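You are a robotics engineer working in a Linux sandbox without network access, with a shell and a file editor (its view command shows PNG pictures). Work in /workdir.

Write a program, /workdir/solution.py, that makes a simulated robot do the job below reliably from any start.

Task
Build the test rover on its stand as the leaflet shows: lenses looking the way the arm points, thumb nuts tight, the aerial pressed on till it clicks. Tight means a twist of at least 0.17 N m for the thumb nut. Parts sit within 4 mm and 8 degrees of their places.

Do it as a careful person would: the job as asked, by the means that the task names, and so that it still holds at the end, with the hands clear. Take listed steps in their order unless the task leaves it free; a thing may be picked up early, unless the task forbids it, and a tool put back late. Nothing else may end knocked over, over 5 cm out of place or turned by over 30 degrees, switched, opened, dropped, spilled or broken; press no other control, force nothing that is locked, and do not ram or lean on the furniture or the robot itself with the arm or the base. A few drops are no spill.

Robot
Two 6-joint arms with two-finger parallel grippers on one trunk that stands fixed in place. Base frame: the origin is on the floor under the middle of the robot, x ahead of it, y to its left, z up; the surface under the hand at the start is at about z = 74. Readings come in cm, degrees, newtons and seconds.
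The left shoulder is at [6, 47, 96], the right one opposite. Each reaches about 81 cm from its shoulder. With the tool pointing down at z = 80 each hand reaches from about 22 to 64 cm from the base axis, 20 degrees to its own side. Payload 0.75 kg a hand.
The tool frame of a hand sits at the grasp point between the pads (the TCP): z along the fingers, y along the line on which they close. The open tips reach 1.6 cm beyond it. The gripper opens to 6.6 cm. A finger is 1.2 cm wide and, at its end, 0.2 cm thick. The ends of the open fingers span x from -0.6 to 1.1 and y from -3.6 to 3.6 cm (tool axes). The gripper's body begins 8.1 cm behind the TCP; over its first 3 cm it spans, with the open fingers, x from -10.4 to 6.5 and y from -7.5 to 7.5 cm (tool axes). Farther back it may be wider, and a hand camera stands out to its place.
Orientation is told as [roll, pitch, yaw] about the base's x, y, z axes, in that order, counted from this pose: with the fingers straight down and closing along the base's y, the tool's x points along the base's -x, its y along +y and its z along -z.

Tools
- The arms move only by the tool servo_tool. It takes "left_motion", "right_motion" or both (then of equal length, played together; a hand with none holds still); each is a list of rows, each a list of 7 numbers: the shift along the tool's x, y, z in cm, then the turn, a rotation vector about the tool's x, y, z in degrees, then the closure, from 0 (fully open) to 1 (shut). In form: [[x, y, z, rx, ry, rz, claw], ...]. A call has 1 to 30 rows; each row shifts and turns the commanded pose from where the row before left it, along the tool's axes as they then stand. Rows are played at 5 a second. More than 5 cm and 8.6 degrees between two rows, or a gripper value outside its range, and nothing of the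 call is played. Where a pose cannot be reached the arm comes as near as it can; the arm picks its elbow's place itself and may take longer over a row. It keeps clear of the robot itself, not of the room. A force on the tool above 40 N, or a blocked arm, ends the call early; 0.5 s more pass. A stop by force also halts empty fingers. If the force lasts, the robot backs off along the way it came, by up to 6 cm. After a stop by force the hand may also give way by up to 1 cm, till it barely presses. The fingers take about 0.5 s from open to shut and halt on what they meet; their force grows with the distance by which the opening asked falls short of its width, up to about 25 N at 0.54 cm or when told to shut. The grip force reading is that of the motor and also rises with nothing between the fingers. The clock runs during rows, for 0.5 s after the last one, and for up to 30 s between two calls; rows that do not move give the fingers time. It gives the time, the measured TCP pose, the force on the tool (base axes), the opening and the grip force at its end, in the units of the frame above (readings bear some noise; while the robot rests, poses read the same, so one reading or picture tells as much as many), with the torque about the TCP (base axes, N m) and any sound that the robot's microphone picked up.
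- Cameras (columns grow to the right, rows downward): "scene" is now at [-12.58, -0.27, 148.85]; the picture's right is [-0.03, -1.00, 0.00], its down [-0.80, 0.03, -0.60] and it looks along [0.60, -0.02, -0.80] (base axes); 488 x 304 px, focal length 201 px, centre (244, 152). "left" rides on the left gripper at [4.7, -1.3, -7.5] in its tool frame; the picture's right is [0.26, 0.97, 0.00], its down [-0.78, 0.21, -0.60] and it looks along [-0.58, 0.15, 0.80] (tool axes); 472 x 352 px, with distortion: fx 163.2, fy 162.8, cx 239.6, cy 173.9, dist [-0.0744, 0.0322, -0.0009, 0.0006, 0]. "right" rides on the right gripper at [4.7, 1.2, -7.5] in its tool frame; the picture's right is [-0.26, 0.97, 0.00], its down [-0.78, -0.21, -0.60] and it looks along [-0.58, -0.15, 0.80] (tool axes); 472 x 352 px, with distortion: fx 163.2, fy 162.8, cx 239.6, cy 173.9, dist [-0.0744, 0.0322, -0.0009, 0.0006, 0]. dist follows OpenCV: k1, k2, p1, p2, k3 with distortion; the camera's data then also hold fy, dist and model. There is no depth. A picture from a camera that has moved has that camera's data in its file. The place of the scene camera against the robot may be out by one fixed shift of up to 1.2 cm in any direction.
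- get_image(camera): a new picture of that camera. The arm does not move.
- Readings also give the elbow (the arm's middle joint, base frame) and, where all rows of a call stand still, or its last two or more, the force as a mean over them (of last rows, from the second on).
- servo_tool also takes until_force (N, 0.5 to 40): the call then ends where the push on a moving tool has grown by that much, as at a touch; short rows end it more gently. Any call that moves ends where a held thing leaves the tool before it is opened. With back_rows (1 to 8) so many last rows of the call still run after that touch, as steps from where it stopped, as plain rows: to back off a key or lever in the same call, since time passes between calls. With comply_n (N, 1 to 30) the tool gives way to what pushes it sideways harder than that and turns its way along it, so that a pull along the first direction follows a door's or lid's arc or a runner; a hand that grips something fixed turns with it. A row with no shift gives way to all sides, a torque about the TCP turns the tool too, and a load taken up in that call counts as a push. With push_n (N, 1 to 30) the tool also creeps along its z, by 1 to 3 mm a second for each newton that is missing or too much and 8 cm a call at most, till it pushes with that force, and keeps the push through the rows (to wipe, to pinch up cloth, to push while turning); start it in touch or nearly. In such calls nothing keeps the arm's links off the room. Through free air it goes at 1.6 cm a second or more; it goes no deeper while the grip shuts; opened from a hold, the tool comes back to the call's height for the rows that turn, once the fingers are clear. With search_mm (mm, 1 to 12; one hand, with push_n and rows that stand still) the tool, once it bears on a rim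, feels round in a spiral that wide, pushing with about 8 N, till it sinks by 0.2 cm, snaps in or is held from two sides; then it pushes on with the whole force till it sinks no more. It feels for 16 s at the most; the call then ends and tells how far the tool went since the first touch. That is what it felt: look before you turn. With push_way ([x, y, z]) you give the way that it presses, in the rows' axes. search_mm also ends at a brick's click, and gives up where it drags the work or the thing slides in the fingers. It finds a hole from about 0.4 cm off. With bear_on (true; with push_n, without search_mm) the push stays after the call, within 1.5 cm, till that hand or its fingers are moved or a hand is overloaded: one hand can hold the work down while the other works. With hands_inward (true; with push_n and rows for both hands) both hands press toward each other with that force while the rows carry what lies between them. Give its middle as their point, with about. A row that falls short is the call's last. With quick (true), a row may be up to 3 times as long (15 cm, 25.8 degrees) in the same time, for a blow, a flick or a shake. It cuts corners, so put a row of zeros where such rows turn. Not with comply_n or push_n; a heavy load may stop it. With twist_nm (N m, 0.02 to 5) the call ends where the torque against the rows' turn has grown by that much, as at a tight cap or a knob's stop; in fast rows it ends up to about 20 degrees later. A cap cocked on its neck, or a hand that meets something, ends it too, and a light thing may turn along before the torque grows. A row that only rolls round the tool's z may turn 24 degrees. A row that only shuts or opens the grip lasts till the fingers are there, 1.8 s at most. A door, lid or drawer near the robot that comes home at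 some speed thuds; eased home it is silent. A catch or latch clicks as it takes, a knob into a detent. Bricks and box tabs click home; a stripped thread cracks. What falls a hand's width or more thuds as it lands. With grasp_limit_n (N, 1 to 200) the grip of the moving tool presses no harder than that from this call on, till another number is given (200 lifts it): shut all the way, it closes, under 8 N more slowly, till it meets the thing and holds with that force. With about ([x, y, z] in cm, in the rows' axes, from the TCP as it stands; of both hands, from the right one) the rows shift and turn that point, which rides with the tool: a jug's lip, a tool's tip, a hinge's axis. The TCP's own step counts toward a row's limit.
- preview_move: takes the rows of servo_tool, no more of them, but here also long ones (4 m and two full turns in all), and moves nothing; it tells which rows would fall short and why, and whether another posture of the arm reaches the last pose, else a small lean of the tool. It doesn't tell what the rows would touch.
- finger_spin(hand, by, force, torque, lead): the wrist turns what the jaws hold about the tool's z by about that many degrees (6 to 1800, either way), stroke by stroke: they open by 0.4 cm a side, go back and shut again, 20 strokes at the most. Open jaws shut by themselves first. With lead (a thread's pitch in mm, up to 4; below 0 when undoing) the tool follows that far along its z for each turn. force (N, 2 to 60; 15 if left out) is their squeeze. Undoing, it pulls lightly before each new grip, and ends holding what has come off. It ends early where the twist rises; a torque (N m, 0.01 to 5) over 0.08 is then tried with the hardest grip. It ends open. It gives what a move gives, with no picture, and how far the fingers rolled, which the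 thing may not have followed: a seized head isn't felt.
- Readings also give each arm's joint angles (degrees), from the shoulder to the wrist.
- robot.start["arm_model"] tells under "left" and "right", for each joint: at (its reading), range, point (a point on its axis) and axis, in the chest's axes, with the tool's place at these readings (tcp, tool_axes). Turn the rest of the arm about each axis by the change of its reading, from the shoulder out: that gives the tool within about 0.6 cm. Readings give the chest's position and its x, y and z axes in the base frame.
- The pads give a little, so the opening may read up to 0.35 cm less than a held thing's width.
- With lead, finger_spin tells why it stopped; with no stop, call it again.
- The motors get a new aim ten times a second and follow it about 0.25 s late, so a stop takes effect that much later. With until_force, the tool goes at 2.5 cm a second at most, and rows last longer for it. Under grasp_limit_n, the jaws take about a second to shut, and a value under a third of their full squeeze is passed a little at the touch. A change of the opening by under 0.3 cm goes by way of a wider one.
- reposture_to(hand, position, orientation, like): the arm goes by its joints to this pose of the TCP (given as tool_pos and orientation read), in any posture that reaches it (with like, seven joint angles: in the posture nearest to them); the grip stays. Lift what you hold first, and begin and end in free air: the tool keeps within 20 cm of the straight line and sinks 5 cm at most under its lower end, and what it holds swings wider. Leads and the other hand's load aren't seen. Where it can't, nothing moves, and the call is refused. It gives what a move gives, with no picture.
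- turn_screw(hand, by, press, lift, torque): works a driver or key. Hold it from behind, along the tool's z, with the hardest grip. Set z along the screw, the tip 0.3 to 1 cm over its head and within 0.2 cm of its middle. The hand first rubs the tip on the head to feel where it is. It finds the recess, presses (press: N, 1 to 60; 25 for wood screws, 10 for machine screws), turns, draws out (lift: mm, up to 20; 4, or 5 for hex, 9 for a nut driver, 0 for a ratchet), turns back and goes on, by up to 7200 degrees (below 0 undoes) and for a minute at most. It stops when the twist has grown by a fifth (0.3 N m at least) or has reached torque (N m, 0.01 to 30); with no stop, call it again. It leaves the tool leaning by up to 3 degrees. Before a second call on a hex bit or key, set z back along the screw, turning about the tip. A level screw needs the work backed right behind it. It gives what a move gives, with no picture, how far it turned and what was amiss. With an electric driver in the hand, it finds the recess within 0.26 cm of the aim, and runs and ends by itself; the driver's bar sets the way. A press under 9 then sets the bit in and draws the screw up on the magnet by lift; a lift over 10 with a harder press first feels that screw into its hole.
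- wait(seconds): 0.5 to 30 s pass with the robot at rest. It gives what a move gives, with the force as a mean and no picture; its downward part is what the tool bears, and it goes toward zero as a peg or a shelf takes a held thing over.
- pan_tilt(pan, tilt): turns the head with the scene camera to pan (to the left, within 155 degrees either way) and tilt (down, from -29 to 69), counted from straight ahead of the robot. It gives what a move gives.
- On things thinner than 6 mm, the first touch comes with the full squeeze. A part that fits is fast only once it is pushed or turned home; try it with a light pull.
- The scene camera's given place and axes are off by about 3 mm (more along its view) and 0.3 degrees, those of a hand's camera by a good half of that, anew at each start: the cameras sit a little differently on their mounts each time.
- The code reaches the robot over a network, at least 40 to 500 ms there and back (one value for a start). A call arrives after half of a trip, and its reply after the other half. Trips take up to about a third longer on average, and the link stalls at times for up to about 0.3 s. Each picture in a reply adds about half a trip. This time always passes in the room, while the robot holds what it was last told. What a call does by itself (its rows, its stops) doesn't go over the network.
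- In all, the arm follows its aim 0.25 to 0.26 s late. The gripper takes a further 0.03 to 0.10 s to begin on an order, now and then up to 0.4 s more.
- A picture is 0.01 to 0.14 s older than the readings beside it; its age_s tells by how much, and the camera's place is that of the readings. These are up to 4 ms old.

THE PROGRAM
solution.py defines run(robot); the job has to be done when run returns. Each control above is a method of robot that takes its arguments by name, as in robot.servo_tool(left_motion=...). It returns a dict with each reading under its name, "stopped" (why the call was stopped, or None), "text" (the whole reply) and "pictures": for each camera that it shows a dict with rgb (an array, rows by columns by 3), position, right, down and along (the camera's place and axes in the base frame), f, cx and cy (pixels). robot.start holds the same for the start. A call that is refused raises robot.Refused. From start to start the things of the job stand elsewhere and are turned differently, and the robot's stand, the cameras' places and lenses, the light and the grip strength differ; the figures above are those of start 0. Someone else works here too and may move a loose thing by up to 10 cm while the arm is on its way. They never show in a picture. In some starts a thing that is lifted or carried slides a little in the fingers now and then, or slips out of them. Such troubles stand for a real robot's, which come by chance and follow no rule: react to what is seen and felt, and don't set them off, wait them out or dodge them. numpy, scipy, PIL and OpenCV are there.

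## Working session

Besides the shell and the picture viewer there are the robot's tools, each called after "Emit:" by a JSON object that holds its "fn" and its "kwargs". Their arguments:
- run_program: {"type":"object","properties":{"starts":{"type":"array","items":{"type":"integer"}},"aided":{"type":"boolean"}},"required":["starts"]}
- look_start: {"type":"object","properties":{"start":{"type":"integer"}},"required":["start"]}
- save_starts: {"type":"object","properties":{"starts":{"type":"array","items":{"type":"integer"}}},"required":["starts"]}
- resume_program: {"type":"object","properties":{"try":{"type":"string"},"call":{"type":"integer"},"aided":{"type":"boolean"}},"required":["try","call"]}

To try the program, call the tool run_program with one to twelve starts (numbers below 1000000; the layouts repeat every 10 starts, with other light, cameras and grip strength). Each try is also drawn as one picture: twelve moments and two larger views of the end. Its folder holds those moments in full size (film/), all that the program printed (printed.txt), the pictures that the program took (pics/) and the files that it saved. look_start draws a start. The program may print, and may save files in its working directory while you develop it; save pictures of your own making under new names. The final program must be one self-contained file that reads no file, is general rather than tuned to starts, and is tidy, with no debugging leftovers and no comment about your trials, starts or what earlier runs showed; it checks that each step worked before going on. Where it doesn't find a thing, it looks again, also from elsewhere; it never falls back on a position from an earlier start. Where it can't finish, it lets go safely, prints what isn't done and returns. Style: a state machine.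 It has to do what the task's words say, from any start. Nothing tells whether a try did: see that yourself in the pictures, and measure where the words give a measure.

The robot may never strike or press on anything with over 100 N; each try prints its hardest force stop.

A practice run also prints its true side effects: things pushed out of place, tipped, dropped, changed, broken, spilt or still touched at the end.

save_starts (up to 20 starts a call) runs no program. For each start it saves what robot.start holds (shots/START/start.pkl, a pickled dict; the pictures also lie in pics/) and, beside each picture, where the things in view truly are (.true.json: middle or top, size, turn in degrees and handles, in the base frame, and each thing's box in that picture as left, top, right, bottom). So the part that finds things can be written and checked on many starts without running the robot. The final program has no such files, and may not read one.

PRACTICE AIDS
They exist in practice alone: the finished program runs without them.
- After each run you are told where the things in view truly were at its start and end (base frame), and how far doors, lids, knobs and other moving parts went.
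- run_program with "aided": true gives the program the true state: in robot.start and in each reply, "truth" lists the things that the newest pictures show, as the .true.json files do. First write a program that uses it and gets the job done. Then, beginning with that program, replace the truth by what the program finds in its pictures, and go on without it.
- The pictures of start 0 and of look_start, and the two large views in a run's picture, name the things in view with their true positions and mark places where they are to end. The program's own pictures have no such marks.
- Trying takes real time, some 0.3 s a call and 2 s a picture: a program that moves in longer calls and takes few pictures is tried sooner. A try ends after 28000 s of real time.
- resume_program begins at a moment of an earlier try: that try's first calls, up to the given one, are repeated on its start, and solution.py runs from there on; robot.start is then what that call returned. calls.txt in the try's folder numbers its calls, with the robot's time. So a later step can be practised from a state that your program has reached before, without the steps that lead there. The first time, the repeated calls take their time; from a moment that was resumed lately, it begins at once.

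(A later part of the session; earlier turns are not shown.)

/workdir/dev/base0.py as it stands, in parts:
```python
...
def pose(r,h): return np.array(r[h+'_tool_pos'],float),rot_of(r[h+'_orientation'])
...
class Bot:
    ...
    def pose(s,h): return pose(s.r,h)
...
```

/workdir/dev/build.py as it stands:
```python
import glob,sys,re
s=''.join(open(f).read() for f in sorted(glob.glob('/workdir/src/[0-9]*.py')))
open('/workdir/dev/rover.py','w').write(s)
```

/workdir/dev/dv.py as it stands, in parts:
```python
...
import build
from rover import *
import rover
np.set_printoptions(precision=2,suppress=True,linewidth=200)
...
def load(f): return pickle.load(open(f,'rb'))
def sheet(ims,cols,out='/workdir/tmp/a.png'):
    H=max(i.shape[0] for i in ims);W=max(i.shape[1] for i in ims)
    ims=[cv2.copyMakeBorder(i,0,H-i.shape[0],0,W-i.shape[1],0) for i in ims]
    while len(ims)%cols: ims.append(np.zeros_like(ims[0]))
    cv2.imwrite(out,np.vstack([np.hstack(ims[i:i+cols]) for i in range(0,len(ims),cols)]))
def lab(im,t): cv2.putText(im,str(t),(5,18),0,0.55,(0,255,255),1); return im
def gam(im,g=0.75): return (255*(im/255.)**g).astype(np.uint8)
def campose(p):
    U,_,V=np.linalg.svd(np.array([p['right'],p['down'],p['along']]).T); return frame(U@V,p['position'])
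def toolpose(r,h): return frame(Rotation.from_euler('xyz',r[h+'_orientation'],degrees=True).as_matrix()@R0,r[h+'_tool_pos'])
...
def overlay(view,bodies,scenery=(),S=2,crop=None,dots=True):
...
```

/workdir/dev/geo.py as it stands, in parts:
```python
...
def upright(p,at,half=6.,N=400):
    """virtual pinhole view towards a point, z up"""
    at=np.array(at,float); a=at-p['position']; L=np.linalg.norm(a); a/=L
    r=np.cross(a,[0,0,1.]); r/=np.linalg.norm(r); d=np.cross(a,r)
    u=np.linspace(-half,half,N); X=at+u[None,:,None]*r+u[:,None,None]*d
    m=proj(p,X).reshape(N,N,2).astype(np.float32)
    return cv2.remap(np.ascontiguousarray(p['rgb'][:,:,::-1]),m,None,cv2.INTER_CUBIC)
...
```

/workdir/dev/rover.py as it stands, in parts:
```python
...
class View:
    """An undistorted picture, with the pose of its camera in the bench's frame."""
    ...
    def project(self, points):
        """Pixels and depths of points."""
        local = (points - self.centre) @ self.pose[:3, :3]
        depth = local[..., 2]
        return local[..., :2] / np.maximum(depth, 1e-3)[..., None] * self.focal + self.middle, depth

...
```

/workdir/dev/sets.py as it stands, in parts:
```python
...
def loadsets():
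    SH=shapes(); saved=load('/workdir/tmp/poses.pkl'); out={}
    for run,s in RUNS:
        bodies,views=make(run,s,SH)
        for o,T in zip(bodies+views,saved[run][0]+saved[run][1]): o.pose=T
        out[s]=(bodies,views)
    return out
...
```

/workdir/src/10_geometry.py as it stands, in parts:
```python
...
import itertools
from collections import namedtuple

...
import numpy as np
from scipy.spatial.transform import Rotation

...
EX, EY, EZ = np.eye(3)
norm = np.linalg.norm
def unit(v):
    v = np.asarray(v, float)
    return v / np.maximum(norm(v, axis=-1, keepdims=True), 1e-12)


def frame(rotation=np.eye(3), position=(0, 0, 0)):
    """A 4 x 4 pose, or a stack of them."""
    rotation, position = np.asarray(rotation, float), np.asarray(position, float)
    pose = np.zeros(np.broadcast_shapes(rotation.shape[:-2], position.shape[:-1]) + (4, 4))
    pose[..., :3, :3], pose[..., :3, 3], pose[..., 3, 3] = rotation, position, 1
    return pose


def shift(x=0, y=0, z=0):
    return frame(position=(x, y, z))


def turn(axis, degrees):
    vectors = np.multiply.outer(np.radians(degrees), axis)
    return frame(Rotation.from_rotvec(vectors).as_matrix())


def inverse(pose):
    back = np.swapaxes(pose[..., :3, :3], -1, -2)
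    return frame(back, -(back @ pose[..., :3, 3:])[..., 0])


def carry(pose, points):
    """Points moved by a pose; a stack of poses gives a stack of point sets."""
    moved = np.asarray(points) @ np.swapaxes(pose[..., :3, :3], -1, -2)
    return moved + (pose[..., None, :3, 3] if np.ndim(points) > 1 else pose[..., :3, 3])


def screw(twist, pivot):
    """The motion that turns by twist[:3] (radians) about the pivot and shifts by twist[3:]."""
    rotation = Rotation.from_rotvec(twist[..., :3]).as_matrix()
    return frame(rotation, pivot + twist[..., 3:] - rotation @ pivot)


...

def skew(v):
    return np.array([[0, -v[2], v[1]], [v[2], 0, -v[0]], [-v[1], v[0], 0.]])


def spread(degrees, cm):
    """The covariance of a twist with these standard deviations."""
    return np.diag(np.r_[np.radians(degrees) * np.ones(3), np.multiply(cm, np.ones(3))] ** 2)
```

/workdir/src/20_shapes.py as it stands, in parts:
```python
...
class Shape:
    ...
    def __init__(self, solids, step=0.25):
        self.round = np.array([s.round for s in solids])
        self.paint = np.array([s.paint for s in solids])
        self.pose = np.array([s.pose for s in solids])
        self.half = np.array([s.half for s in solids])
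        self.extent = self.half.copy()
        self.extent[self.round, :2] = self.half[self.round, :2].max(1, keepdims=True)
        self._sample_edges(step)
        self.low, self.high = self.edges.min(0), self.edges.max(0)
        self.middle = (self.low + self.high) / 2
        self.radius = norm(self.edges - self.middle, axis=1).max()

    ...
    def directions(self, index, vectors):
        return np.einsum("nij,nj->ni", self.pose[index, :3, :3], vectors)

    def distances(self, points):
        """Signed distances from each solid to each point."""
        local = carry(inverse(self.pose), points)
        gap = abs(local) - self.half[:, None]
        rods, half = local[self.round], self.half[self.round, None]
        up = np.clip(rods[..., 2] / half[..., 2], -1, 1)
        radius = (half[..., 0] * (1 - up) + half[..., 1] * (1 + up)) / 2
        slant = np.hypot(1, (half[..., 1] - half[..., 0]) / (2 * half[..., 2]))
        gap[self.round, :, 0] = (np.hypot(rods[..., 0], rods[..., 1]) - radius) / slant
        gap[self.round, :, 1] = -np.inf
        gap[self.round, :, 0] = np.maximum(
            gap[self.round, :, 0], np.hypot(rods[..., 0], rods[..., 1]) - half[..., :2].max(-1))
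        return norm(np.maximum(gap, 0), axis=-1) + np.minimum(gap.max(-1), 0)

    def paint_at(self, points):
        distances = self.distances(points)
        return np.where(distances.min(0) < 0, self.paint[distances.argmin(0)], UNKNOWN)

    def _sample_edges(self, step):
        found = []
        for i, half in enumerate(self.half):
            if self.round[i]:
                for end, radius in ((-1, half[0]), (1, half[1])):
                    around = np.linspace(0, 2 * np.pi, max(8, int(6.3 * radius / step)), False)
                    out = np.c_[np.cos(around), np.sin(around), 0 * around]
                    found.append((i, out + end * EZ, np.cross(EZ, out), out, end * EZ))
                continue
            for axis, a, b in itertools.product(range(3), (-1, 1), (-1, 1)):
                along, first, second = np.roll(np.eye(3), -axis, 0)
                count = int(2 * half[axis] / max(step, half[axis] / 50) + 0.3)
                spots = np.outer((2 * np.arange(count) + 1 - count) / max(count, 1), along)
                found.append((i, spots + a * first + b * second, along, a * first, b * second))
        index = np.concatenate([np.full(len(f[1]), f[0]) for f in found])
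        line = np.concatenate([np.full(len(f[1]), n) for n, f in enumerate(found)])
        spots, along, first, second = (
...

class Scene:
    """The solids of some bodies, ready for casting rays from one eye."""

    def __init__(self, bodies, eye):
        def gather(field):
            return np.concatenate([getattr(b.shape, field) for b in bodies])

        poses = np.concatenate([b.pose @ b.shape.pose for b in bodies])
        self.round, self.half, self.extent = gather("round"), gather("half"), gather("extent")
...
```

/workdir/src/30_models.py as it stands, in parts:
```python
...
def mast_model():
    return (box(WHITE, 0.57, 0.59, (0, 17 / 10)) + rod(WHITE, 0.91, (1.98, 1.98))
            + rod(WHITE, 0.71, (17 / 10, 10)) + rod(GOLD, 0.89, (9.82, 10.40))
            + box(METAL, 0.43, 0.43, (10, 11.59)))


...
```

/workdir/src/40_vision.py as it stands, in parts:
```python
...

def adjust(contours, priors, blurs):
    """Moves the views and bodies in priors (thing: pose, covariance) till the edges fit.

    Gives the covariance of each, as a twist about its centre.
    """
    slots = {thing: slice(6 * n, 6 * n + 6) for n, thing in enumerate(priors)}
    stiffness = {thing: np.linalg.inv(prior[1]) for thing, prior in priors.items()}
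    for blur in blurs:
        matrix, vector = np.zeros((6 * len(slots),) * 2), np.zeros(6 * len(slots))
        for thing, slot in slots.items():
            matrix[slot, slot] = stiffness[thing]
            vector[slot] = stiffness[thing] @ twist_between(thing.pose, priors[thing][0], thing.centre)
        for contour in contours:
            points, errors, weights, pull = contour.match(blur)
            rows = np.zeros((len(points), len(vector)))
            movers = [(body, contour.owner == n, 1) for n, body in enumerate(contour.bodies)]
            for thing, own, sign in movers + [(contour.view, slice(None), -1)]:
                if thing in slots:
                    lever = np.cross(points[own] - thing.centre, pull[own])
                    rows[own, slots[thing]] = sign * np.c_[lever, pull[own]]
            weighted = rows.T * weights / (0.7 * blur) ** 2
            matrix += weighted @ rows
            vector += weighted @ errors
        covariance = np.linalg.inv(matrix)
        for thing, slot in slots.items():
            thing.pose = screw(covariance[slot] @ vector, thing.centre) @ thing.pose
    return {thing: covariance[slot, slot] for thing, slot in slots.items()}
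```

View /workdir/tmp/a.png

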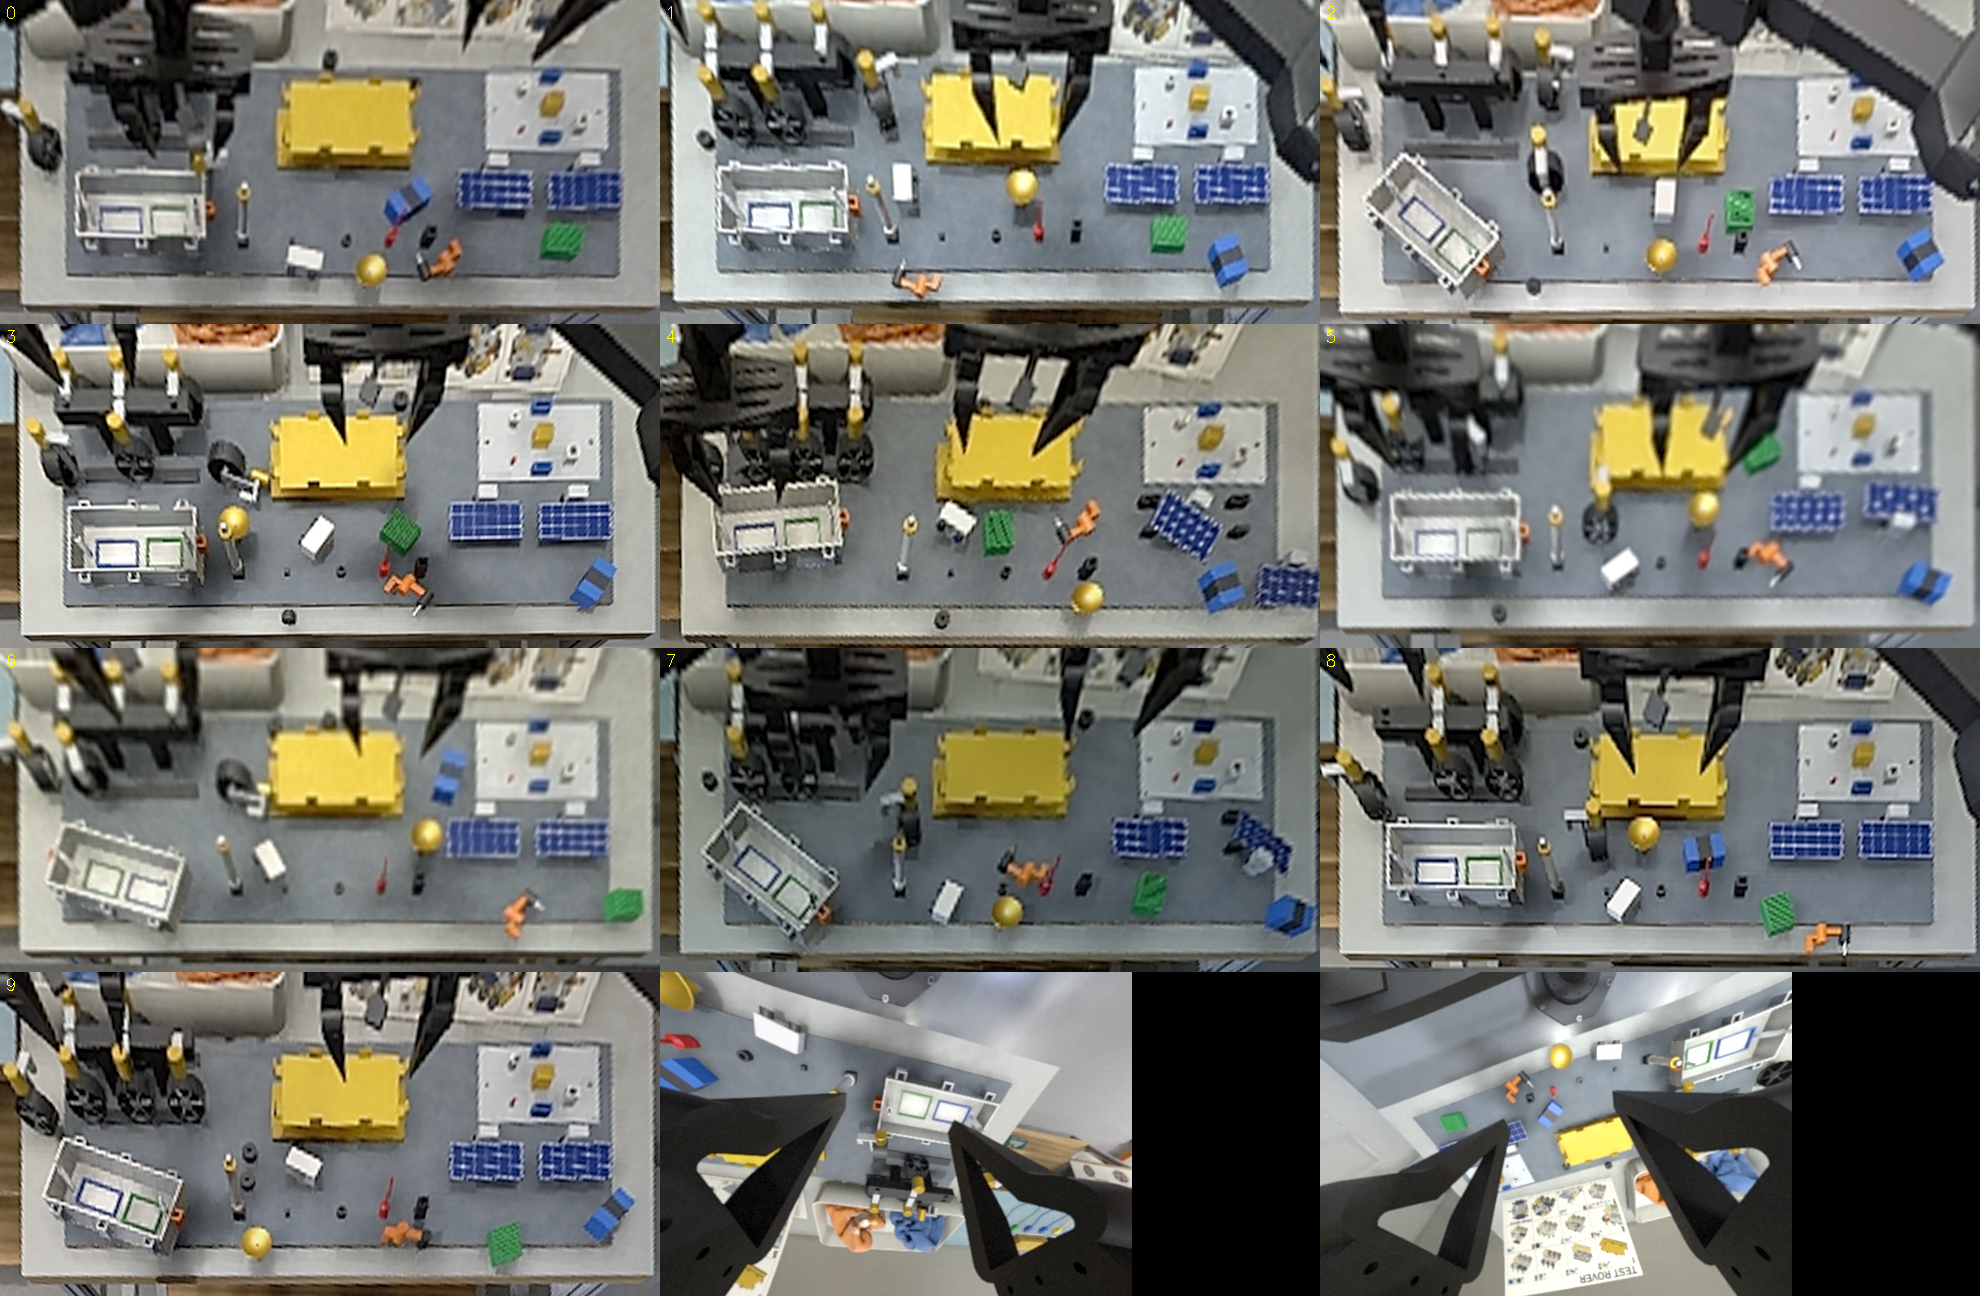

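```bash
cd /workdir; cp -r src src_old; python3 - <<'E'
import re
f='/workdir/src/10_geometry.py'; s=open(f).read()
s=s.replace('''def turn(axis, degrees):
    vectors = np.multiply.outer(np.radians(degrees), axis)
    return frame(Rotation.from_rotvec(vectors).as_matrix())
''','''def rotation_by(vectors):
    matrices = Rotation.from_rotvec(np.reshape(vectors, (-1, 3))).as_matrix()
    return matrices.reshape(np.shape(vectors) + (3,))


def turn(axis, degrees):
    return frame(rotation_by(np.multiply.outer(np.radians(degrees), axis)))
''')
s=s.replace('''def screw(twist, pivot):''','''def screw(twist, pivot=np.zeros(3)):''')
s=s.replace("rotation = Rotation.from_rotvec(twist[..., :3]).as_matrix()","rotation = rotation_by(twist[..., :3])")
s=s.replace('''def skew(v):''','''def upright(direction):
    """The shortest turn that brings a direction straight up."""
    return frame(Rotation.align_vectors([EZ], [direction])[0].as_matrix())


def spaced(points, count):
    """The indices of so many points that lie far from each other."""
    gaps, chosen = norm(points - points.mean(0), axis=1) + 1e3, []
    for _ in range(count):
        chosen.append(gaps.argmax())
        gaps = np.minimum(gaps, norm(points - points[chosen[-1]], axis=1))
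    return np.array(chosen)


def skew(v):''')
s=s.replace("from scipy.spatial.transform import Rotation","from scipy.linalg import block_diag\nfrom scipy.spatial.distance import cdist\nfrom scipy.spatial.transform import Rotation")
s=s.replace("from collections import namedtuple","from collections import Counter, namedtuple\nfrom functools import cached_property")
open(f,'w').write(s)
f='/workdir/src/20_shapes.py'; s=open(f).read()
a=s.index("    def distances(self"); b=s.index("    def paint_at")
s=s[:a]+'''    def distances(self, points):
        """Signed distances from each solid to each point."""
        local = self.into[:, :3, :3] @ points.T.astype(np.float32) + self.into[:, :3, 3:]
        gap = abs(local) - self.half[..., None].astype(np.float32)
        (x, y, z), (lower, upper, half) = local[self.round].swapaxes(0, 1), self.half[self.round].T[..., None]
        slope, out = (upper - lower) / (2 * half), np.sqrt(x * x + y * y)
        flank = (out - (lower + upper) / 2 - slope * np.clip(z, -half, half)) / np.hypot(1, slope)
        gap[self.round, 0], gap[self.round, 1] = np.maximum(flank, out - np.maximum(lower, upper)), -99
        outside = np.maximum(gap, 0)
        return np.sqrt((outside * outside).sum(1)) + np.minimum(gap.max(1), 0)

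    @cached_property
    def faces(self):
        """Points scattered over the surface, with their normals and paints."""
        random, areas = np.random.default_rng(0), self.extent.prod(1, keepdims=True) / self.extent
        index, axis = np.divmod(random.choice(areas.size, 2000, p=areas.ravel() / areas.sum()), 3)
        spots = random.uniform(-1, 1, (len(index), 3))
        normals = np.eye(3)[axis] * np.sign(spots)
        spots = np.where(normals, normals, spots)
        rods = self.round[index]
        spots[rods, :2] = unit(spots[rods, :2]) * abs(spots[rods, :2]).max(1, keepdims=True)
        half, flank = self.half[index], rods & (axis < 2)
        normals[flank] = unit(np.c_[spots[:, :2], (half[:, 0] - half[:, 1]) / (2 * half[:, 2])])[flank]
        points, normals = self.points(index, spots), self.directions(index, normals)
        bare = self.paint_at(points + 0.01 * normals) == UNKNOWN
        return points[bare], normals[bare], self.paint[index[bare]]

    @cached_property
    def hull(self):
        """A few points that stand for the shape when it is carried past other things."""
        points = np.vstack([self.edges, self.faces[0]])
        return points[spaced(points, int(20 + 7 * self.radius))]

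'''+s[b:]
s=s.replace("        self.extent = self.half.copy()\n","        self.into = inverse(self.pose).astype(np.float32)\n        self.extent = self.half.copy()\n")
s=s.replace('''class Scene:''','''def clearance(bodies, centres, radii, enough):
    """The least gap between the bodies and a set of balls, for each set in a stack of them."""
    points = centres.reshape(-1, 3)
    radii = np.broadcast_to(radii, centres.shape[:-1]).ravel()
    gaps, spots = np.full(len(points), float(enough)), np.ascontiguousarray(points.T, np.float32)
    reach = (radii + enough).astype(np.float32)
    for body in bodies:
        half = abs(body.pose[:3, :3]) @ (body.shape.high - body.shape.middle)
        outside = abs(spots - np.float32(body.centre)[:, None]) - np.float32(half)[:, None]
        near = np.flatnonzero(outside.max(0) < reach)
        for some in np.split(near, range(4000, len(near), 4000)) if len(near) else ():
            distances = body.shape.distances(carry(inverse(body.pose), points[some])).min(0)
            gaps[some] = np.minimum(gaps[some], distances - radii[some])
    return gaps.reshape(centres.shape[:-1]).min(-1)


class Scene:''')
open(f,'w').write(s)
E
cat > src/50_arm.py <<'E'


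# ---------------------------------------------------------------- the arms

UPPER_ARM, FOREARM, HAND, ELBOW_SET = 30.59, 30.0, 19.98, 11.25
LOWEST = np.array([-100, -95, 24, -165, 10, -168])
HIGHEST = np.array([100, 67, 165, 165, 121, 168])
PARKED = np.array([0, -25, 100, 0, 100, 0.])
WIDE_OPEN = 6.6


def links(joints):
    """The frames of upper arm, forearm and tool, counted from the shoulder."""
    waist, shoulder, elbow, roll, wrist, spin = np.moveaxis(joints, -1, 0)
    upper = turn(EZ, waist) @ turn(EY, shoulder + ELBOW_SET)
    fore = upper @ shift(z=UPPER_ARM) @ turn(EY, elbow - ELBOW_SET) @ turn(EZ, roll)
    return upper, fore, fore @ shift(z=FOREARM) @ turn(EY, wrist) @ turn(EZ, spin) @ shift(z=HAND)


def joints_for(tool):
    """The joint angles that bring the tool to a pose, or stretch the arm toward it."""
    x, y, z = np.moveaxis(tool[..., :3, 3] - HAND * tool[..., :3, 2], -1, 0)
    span = np.sqrt(x * x + y * y + z * z)
    waist, slant = np.arctan2(y, x), np.arccos(z / span)
    upper, fore = (np.arccos(np.clip((a * a + span * span - b * b) / (2 * a * span), -1, 1))
                   for a, b in ((UPPER_ARM, FOREARM), (FOREARM, UPPER_ARM)))
    upper, fore = slant - upper - np.radians(ELBOW_SET), slant + fore
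    x, y, z = np.moveaxis(tool[..., :3, :3], (-2, -1), (0, 1))
    x, y = np.cos(waist) * x + np.sin(waist) * y, np.cos(waist) * y - np.sin(waist) * x
    x, z = np.cos(fore) * x - np.sin(fore) * z, np.sin(fore) * x + np.cos(fore) * z
    return np.degrees(np.stack([waist, upper, fore - upper, np.arctan2(y[2], x[2]),
                                np.arccos(np.clip(z[2], -1, 1)), np.arctan2(z[1], -z[0])], -1))


def loads(joints):
    """The torques of the arm's own weight on its joints, in N m."""
    waist, shoulder, elbow, roll, wrist, _ = np.radians(np.moveaxis(joints, -1, 0))
    out, up = np.sin(shoulder + elbow), np.cos(shoulder + elbow)
    on_elbow = 3.4 * out + 0.8 * (out * np.cos(wrist) + up * np.sin(wrist) * np.cos(roll))
    return np.stack([0 * waist, on_elbow + 5.7 * np.sin(shoulder + np.radians(ELBOW_SET)), on_elbow,
                     -0.8 * out * np.sin(wrist) * np.sin(roll),
                     0.8 * (up * np.sin(wrist) + out * np.cos(wrist) * np.cos(roll)), 0 * waist], -1)


def strain(joints):
    """A cost that grows toward the ends of the joints' ranges, and is endless beyond them."""
    room = np.minimum(joints - LOWEST, HIGHEST - joints)
    cost = (np.maximum(1 - room / (10, 8, 24, 60, 15, 25), 0) ** 2).sum(-1)
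    return np.where(room.min(-1) > 0, 4 * cost, np.inf)


def finger_balls():
    balls = []
    for z in (1.5, 1.1, 0.6, 0, -0.7, -1.5, -2.5, -3.7, -5.2, -7):
        radius = min(0.12 + 0.155 * (1.65 - z), 1.3)
        back, front = min(-0.5, -0.4 + 0.17 * z), min(0.9 + 0.32 * (1.65 - z), 3.1)
        for x in np.linspace(back + radius, front - radius, 3 if z > -2 else 2):
            balls.append((x, radius, z, radius))
    return np.array(balls)


FINGER_BALLS = finger_balls()
HAND_BALLS = np.array(
    [(x, y, -10, 2.3) for x in (-1.3, 1.3) for y in (-5.7, -2.9, 0, 2.9, 5.7)]
    + [(5, y, -8.7, 2) for y in (-1.2, 1.2)] + [(-8.3, y, -11, 2.7) for y in (-1, 1)]
    + [(-4.8, 0, -11.8, 3), (0, 0, -13.5, 4), (0, 0, -17, 3.8), (0, 0, -20, 3.8)])
FOREARM_BALLS = np.array([(0, 0, z, 3.8) for z in (0, 5, 10, 15, 20, 25)])


def hand_balls(width):
    """Balls (x, y, z, radius) that cover the hand at this opening, in the tool's frame."""
    finger = FINGER_BALLS + (0, width / 2, 0, 0)
    return np.vstack([finger, finger * (1, -1, 1, 1), HAND_BALLS])


def camera_pose(picture):
    axes = np.transpose([picture["right"], picture["down"], picture["along"]])
    return frame(Rotation.from_matrix(axes).as_matrix(), picture["position"])


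class Arm:
    """One arm: its readings, and the errors by which its true pose differs from them.

    The rows of `errors` are the joints' offsets, their give under load, and twists of the arm's
    root, of the camera on its mount and of the tool. The last holds only near the present posture.
    """

    DRIFT = spread(0.35, 0.1)
    DOUBT = block_diag(np.diag([1, 1, 1, 9, 4, 7]), np.diag([1e-6, 0.01, 0.03, 0.5, 0.5, 1e-6]),
                       spread(0.5, 0.9), spread(0.2, 0.17), DRIFT)

    def __init__(self, side, start, base):
        self.side, self.shoulder = side, shift(6, 47 if side == "left" else -47, 96)
        self.root, self.errors = base @ self.shoulder, np.zeros((5, 6))
        self.read(start)
        self.mount = inverse(self.shoulder @ links(self.joints)[2]) @ camera_pose(start["pictures"][side])
        self.aim, self.claw = self.joints, 0.0
        self.seen_at = self.joints
        self.part = self.grip = None

    def read(self, reply):
        angles = Rotation.from_euler("xyz", reply[self.side + "_orientation"], degrees=True)
        tool = frame(angles.as_matrix() * (-1, 1, -1), reply[self.side + "_tool_pos"])
        self.joints = joints_for(inverse(self.shoulder) @ tool)
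        self.width = reply[self.side + "_gripper_width"]

    def read_picture(self, picture):
        self.joints = joints_for(inverse(self.shoulder) @ camera_pose(picture) @ inverse(self.mount))

    def frames(self, joints, errors=None):
        """The true frames of forearm, tool and camera on the bench."""
        offsets, give, root, mount, drift = np.moveaxis(self.errors if errors is None else errors, -2, 0)
        _, fore, tool = links(joints + offsets + give * loads(joints))
        root = self.root @ screw(root)
        tool = root @ tool @ screw(drift)
        return root @ fore, tool, tool @ self.mount @ screw(mount)

    @property
    def tool(self):
        return self.frames(self.joints)[1]

    def solve(self, tool):
        """The readings at which the tool truly has this pose on the bench."""
        offsets, give, root, _, drift = self.errors
        joints = joints_for(inverse(self.root @ screw(root)) @ tool @ inverse(screw(drift))) - offsets
        joints -= give * loads(joints)
        return (joints + 180) % 360 - 180

    def sway(self, link, pivot):
        """How the tool (1) or the camera (2) twists about a pivot with each of the errors."""
        nudged = self.errors + 1e-5 * np.eye(30).reshape(30, 5, 6)
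        motions = self.frames(self.joints, nudged)[link] @ inverse(self.frames(self.joints)[link])
        return np.c_[motions[:, (2, 0, 1), (1, 2, 0)], carry(motions, pivot) - pivot].T / 1e-5

    def balls(self, joints, width):
        """Centres and radii of balls that cover hand and forearm."""
        fore, tool, _ = self.frames(joints)
        hand = hand_balls(width)
        return (np.concatenate([carry(tool, hand[:, :3]), carry(fore, FOREARM_BALLS[:, :3])], -2),
                np.r_[hand[:, 3], FOREARM_BALLS[:, 3]])
E
cat > /tmp/t.py <<'E'
import sys; sys.path.insert(0,'/workdir/dev')
from dv import *
ims=[]
for f in sorted(glob.glob('/workdir/runs/009_start43/v*grip.pkl')):
    d=load(f); v=View(d['pic'],campose(d['pic'])); T=toolpose(d['r'],'right'); B=hand_balls(6.6)
    print(joints_for(inverse(shift(6,-47,96))@T),d['r']['right_joint angles'])
    for k in (0,1):
        S=4; im=cv2.resize(gam(v.rgb[:,:,::-1],.5),None,fx=S,fy=S,interpolation=cv2.INTER_CUBIC); P,D=v.project(carry(T,B[:,:3]))
        if k:
            for p,dd,r in zip(P,D,B[:,3]): cv2.circle(im,tuple((p*S).astype(int)),int(r*v.focal/dd*S),(0,255,0),1,cv2.LINE_AA)
        p,dd=v.project(carry(T,np.array([0,0,-9.]))); h=15*v.focal/dd*S; p=p*S; N=480
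        ims.append(cv2.warpAffine(im,np.array([[N/2/h,0,N/2-p[0]*N/2/h],[0,N/2/h,N/2-p[1]*N/2/h]]),(N,N)))
sheet(ims,4)
E
python3 /tmp/t.py
```

```text
[58.31 20.68 77.38 -1.1  82.65  0.75] [58.3, 20.7, 0.0, 77.3, -1.1, 82.7, 0.7]
[58.34 20.76 76.45 -0.2  82.78 90.27] [58.3, 20.8, 0.0, 76.5, -0.2, 82.7, 90.2]
[ 58.31  20.74  76.94  -0.03  82.09 160.42] [58.3, 20.8, 0.0, 76.9, -0.1, 82.0, 160.4]
[ 58.37  20.61  77.94   0.21  81.75 -89.36] [58.4, 20.7, 0.0, 77.9, 0.2, 81.8, -89.4]
[ 58.47  20.57  77.88   0.    81.96 -89.43] [58.4, 20.6, 0.0, 77.9, 0.0, 81.9, -89.6]
```

View /workdir/tmp/a.png

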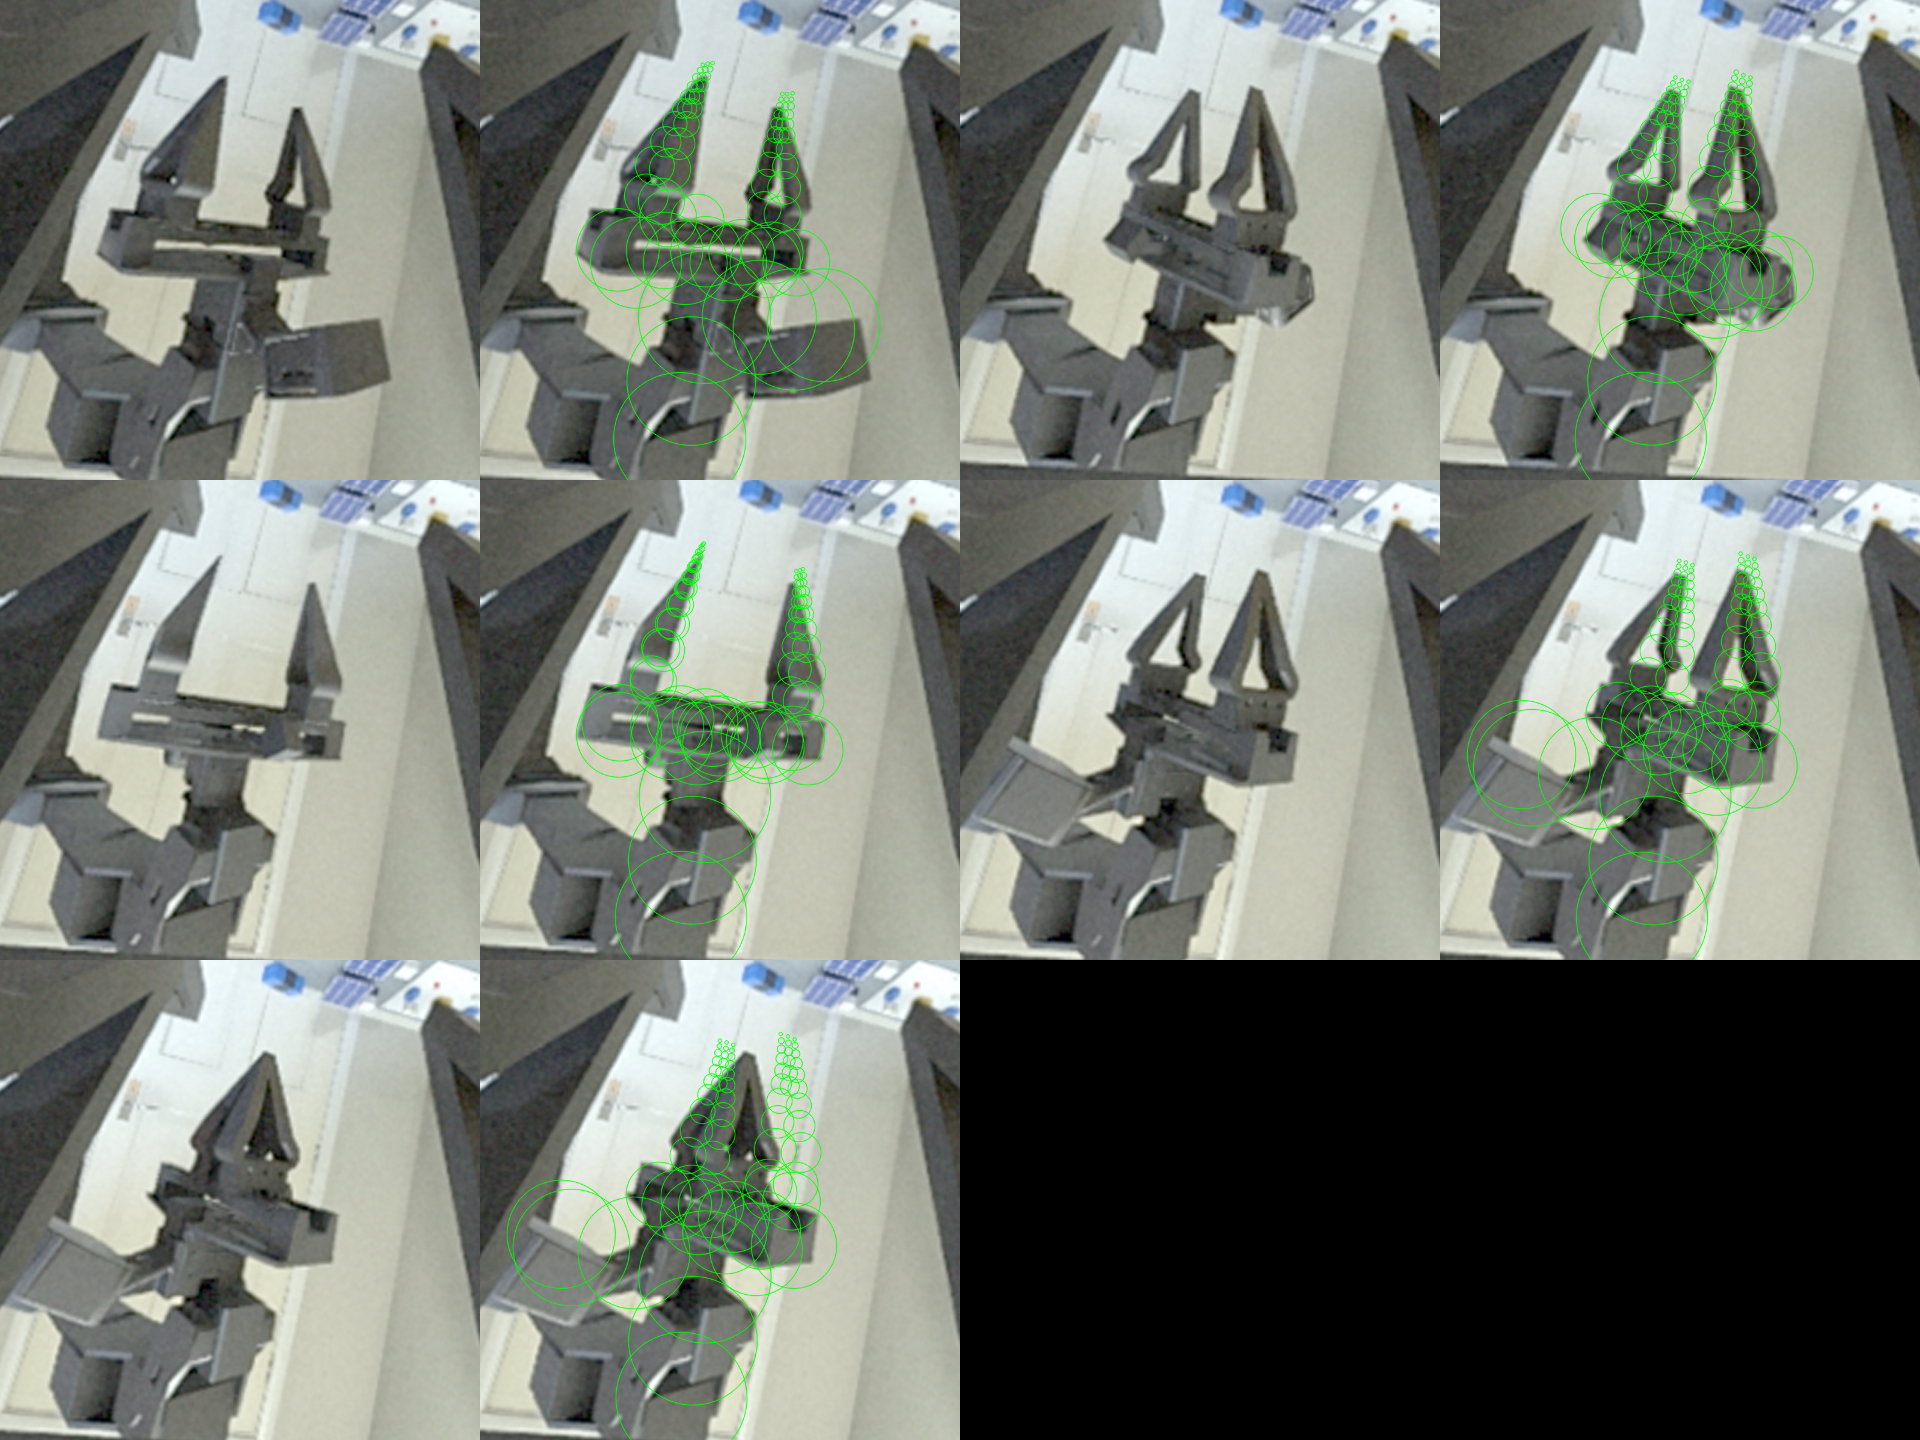

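```bash
cd /workdir; python3 - <<'E'
f='/workdir/src/50_arm.py'; s=open(f).read()
s=s.replace("[(-8.3, y, -11, 2.7) for y in (-1, 1)]","[(-8.3, y, -11.8, 3) for y in (-1, 1)]").replace("(-4.8, 0, -11.8, 3)","(-4.6, 0, -12.5, 3)")
s=s.replace("balls.append((x, radius, z, radius))","balls.append((x, 1.15 * radius, z, 1.15 * radius))")
open(f,'w').write(s)
f='/workdir/src/40_vision.py'; s=open(f).read()
open('/workdir/dev/oldadjust.py','w').write('from rover import *\n'+s[s.index("def adjust("):])
E
cat > /tmp/t.py <<'E'
import sys; sys.path.insert(0,'/workdir/dev')
from sets import *
S=loadsets(); ims=[]
bodies,views=S[58]
for name,ids,h in(('dish',range(28,33),3.6),('deck',range(42,46),8),('wing',range(36,42),4)):
    for i in ids:
        v=views[i]; b=min([b for b in bodies if b.name==name],key=lambda b:norm(v.project(b.pose[:3,3])[0]-(240,90))); c=b.centre if name!='wing' else b.pose[:3,3]
        ims.append(lab(overlay(v,bodies,S=6,crop=(c,h,390)),v.name))
sheet(ims,5)
E
python3 /tmp/t.py
```

```text
/workdir/dev/rover.py:172: RuntimeWarning: invalid value encountered in divide
  slope, out = (upper - lower) / (2 * half), np.sqrt(x * x + y * y)
Traceback (most recent call last):
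  File "/tmp/t.py", line 3, in <module>
    S=loadsets(); ims=[]
  File "/workdir/dev/sets.py", line 44, in loadsets
    SH=shapes(); saved=load('/workdir/tmp/poses.pkl'); out={}
  File "/workdir/dev/sets.py", line 3, in shapes
    def shapes(): return {k[:-6]:Shape(v()) for k,v in vars(rover).items() if k.endswith('_model')}
                                                       ~~~~~~~~~~~~~~~~~^^
RuntimeError: dictionary changed size during iteration
```

View /workdir/tmp/a.png

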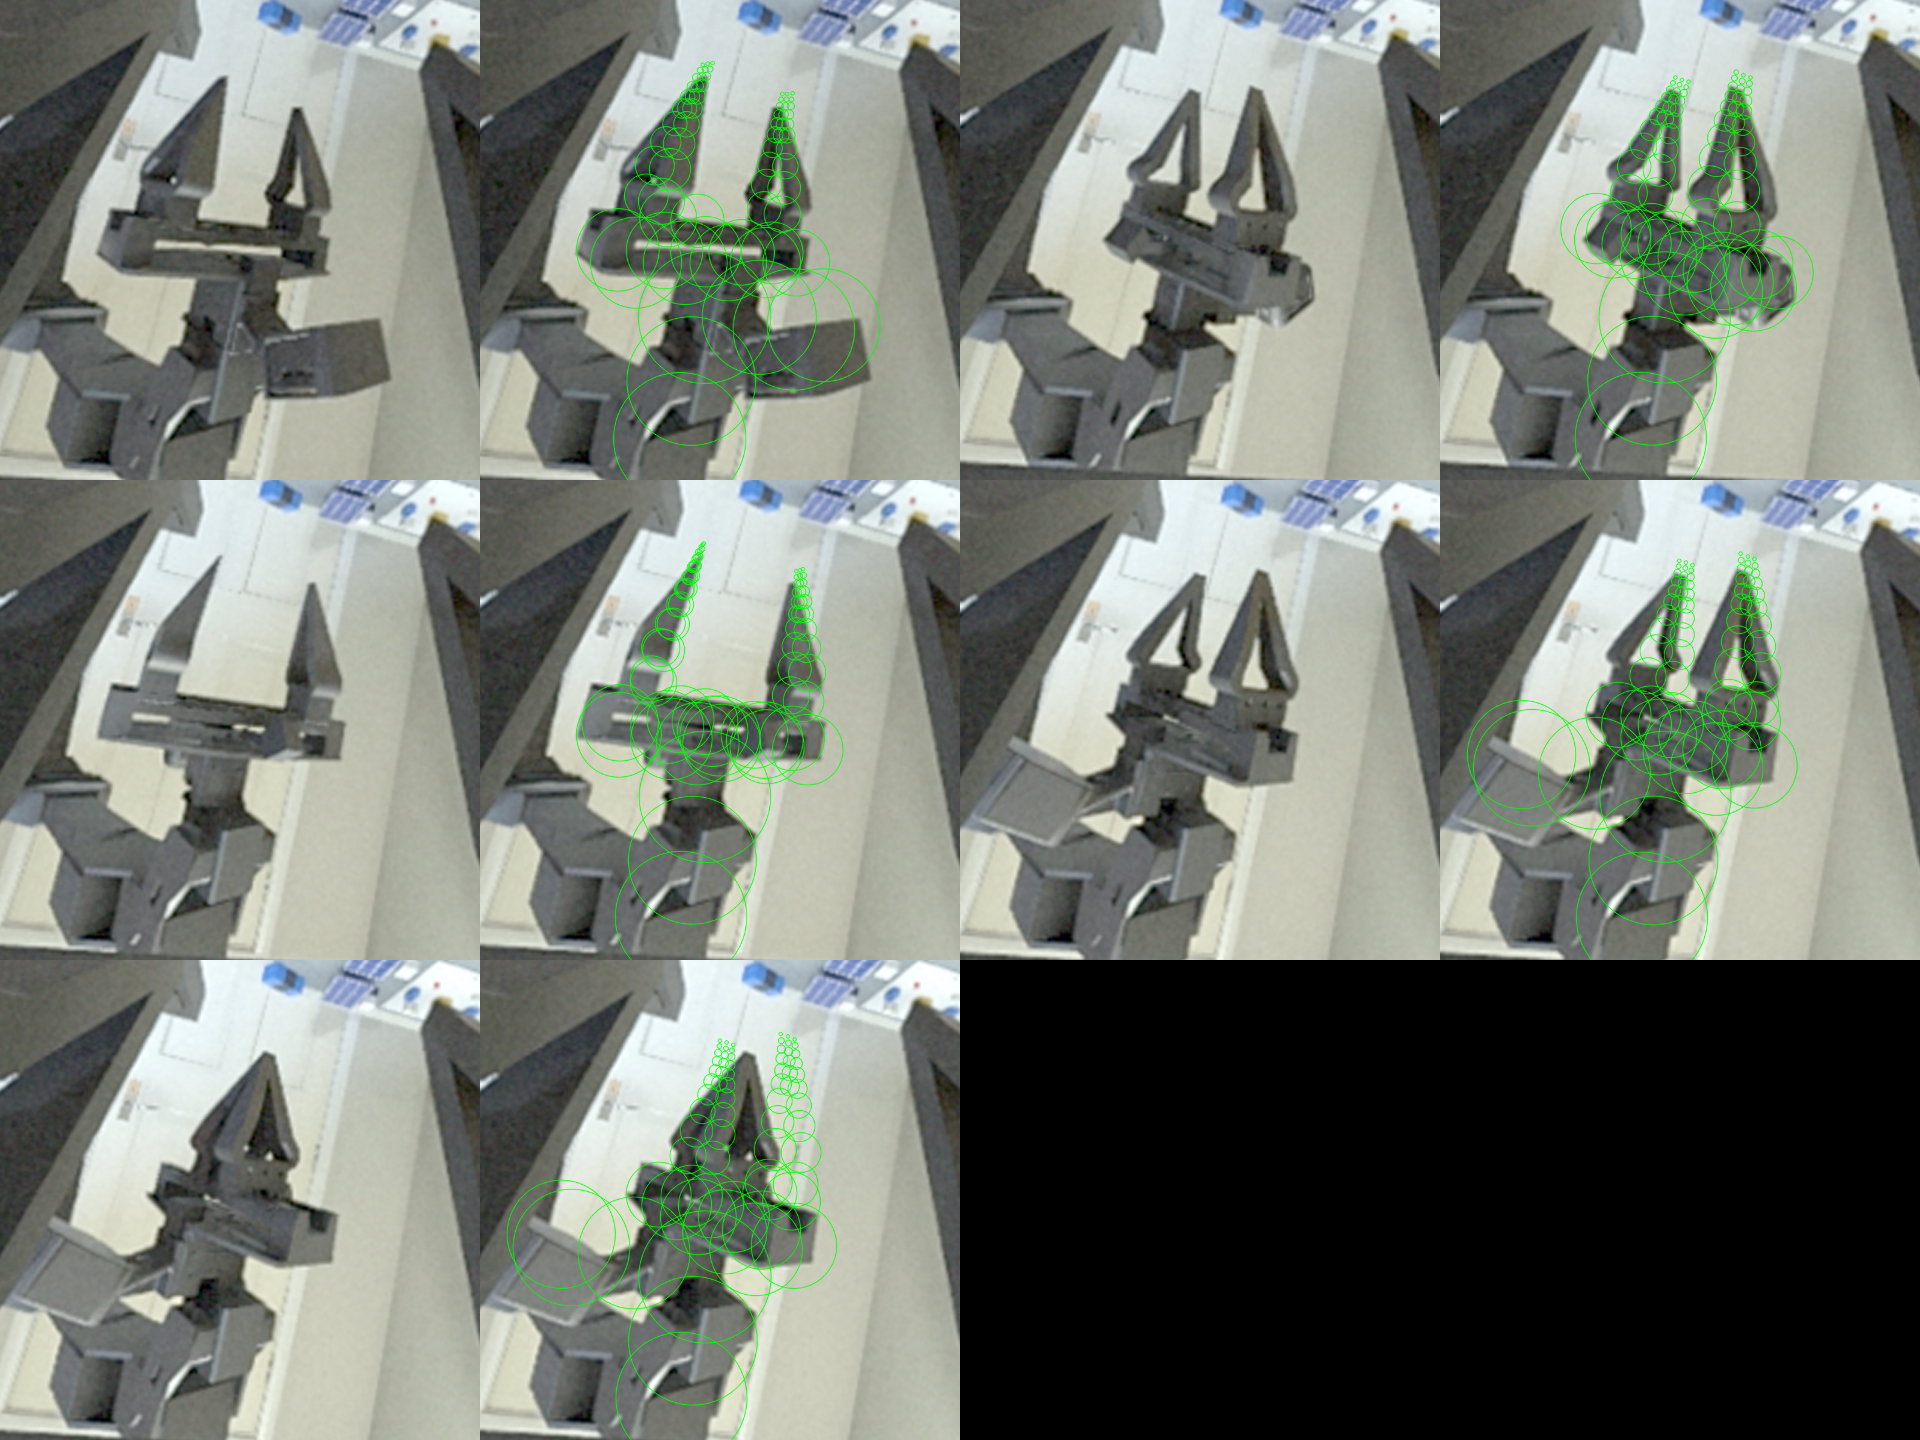

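```bash
cd /workdir; sed -i 's/ + rod(WHITE, 0.91, (1.98, 1.98))/ + rod(WHITE, 0.91, (1.70, 1.98))/' src/30_models.py; sed -i 's/^import rover$/import rover\nif os.path.exists("\/workdir\/tmp\/a.png") and "runs" not in os.getcwd(): os.remove("\/workdir\/tmp\/a.png")/' dev/dv.py; sed -i 's/vars(rover).items()/list(vars(rover).items())/' dev/sets.py; python3 /tmp/t.py
```

```text
(no output)
```

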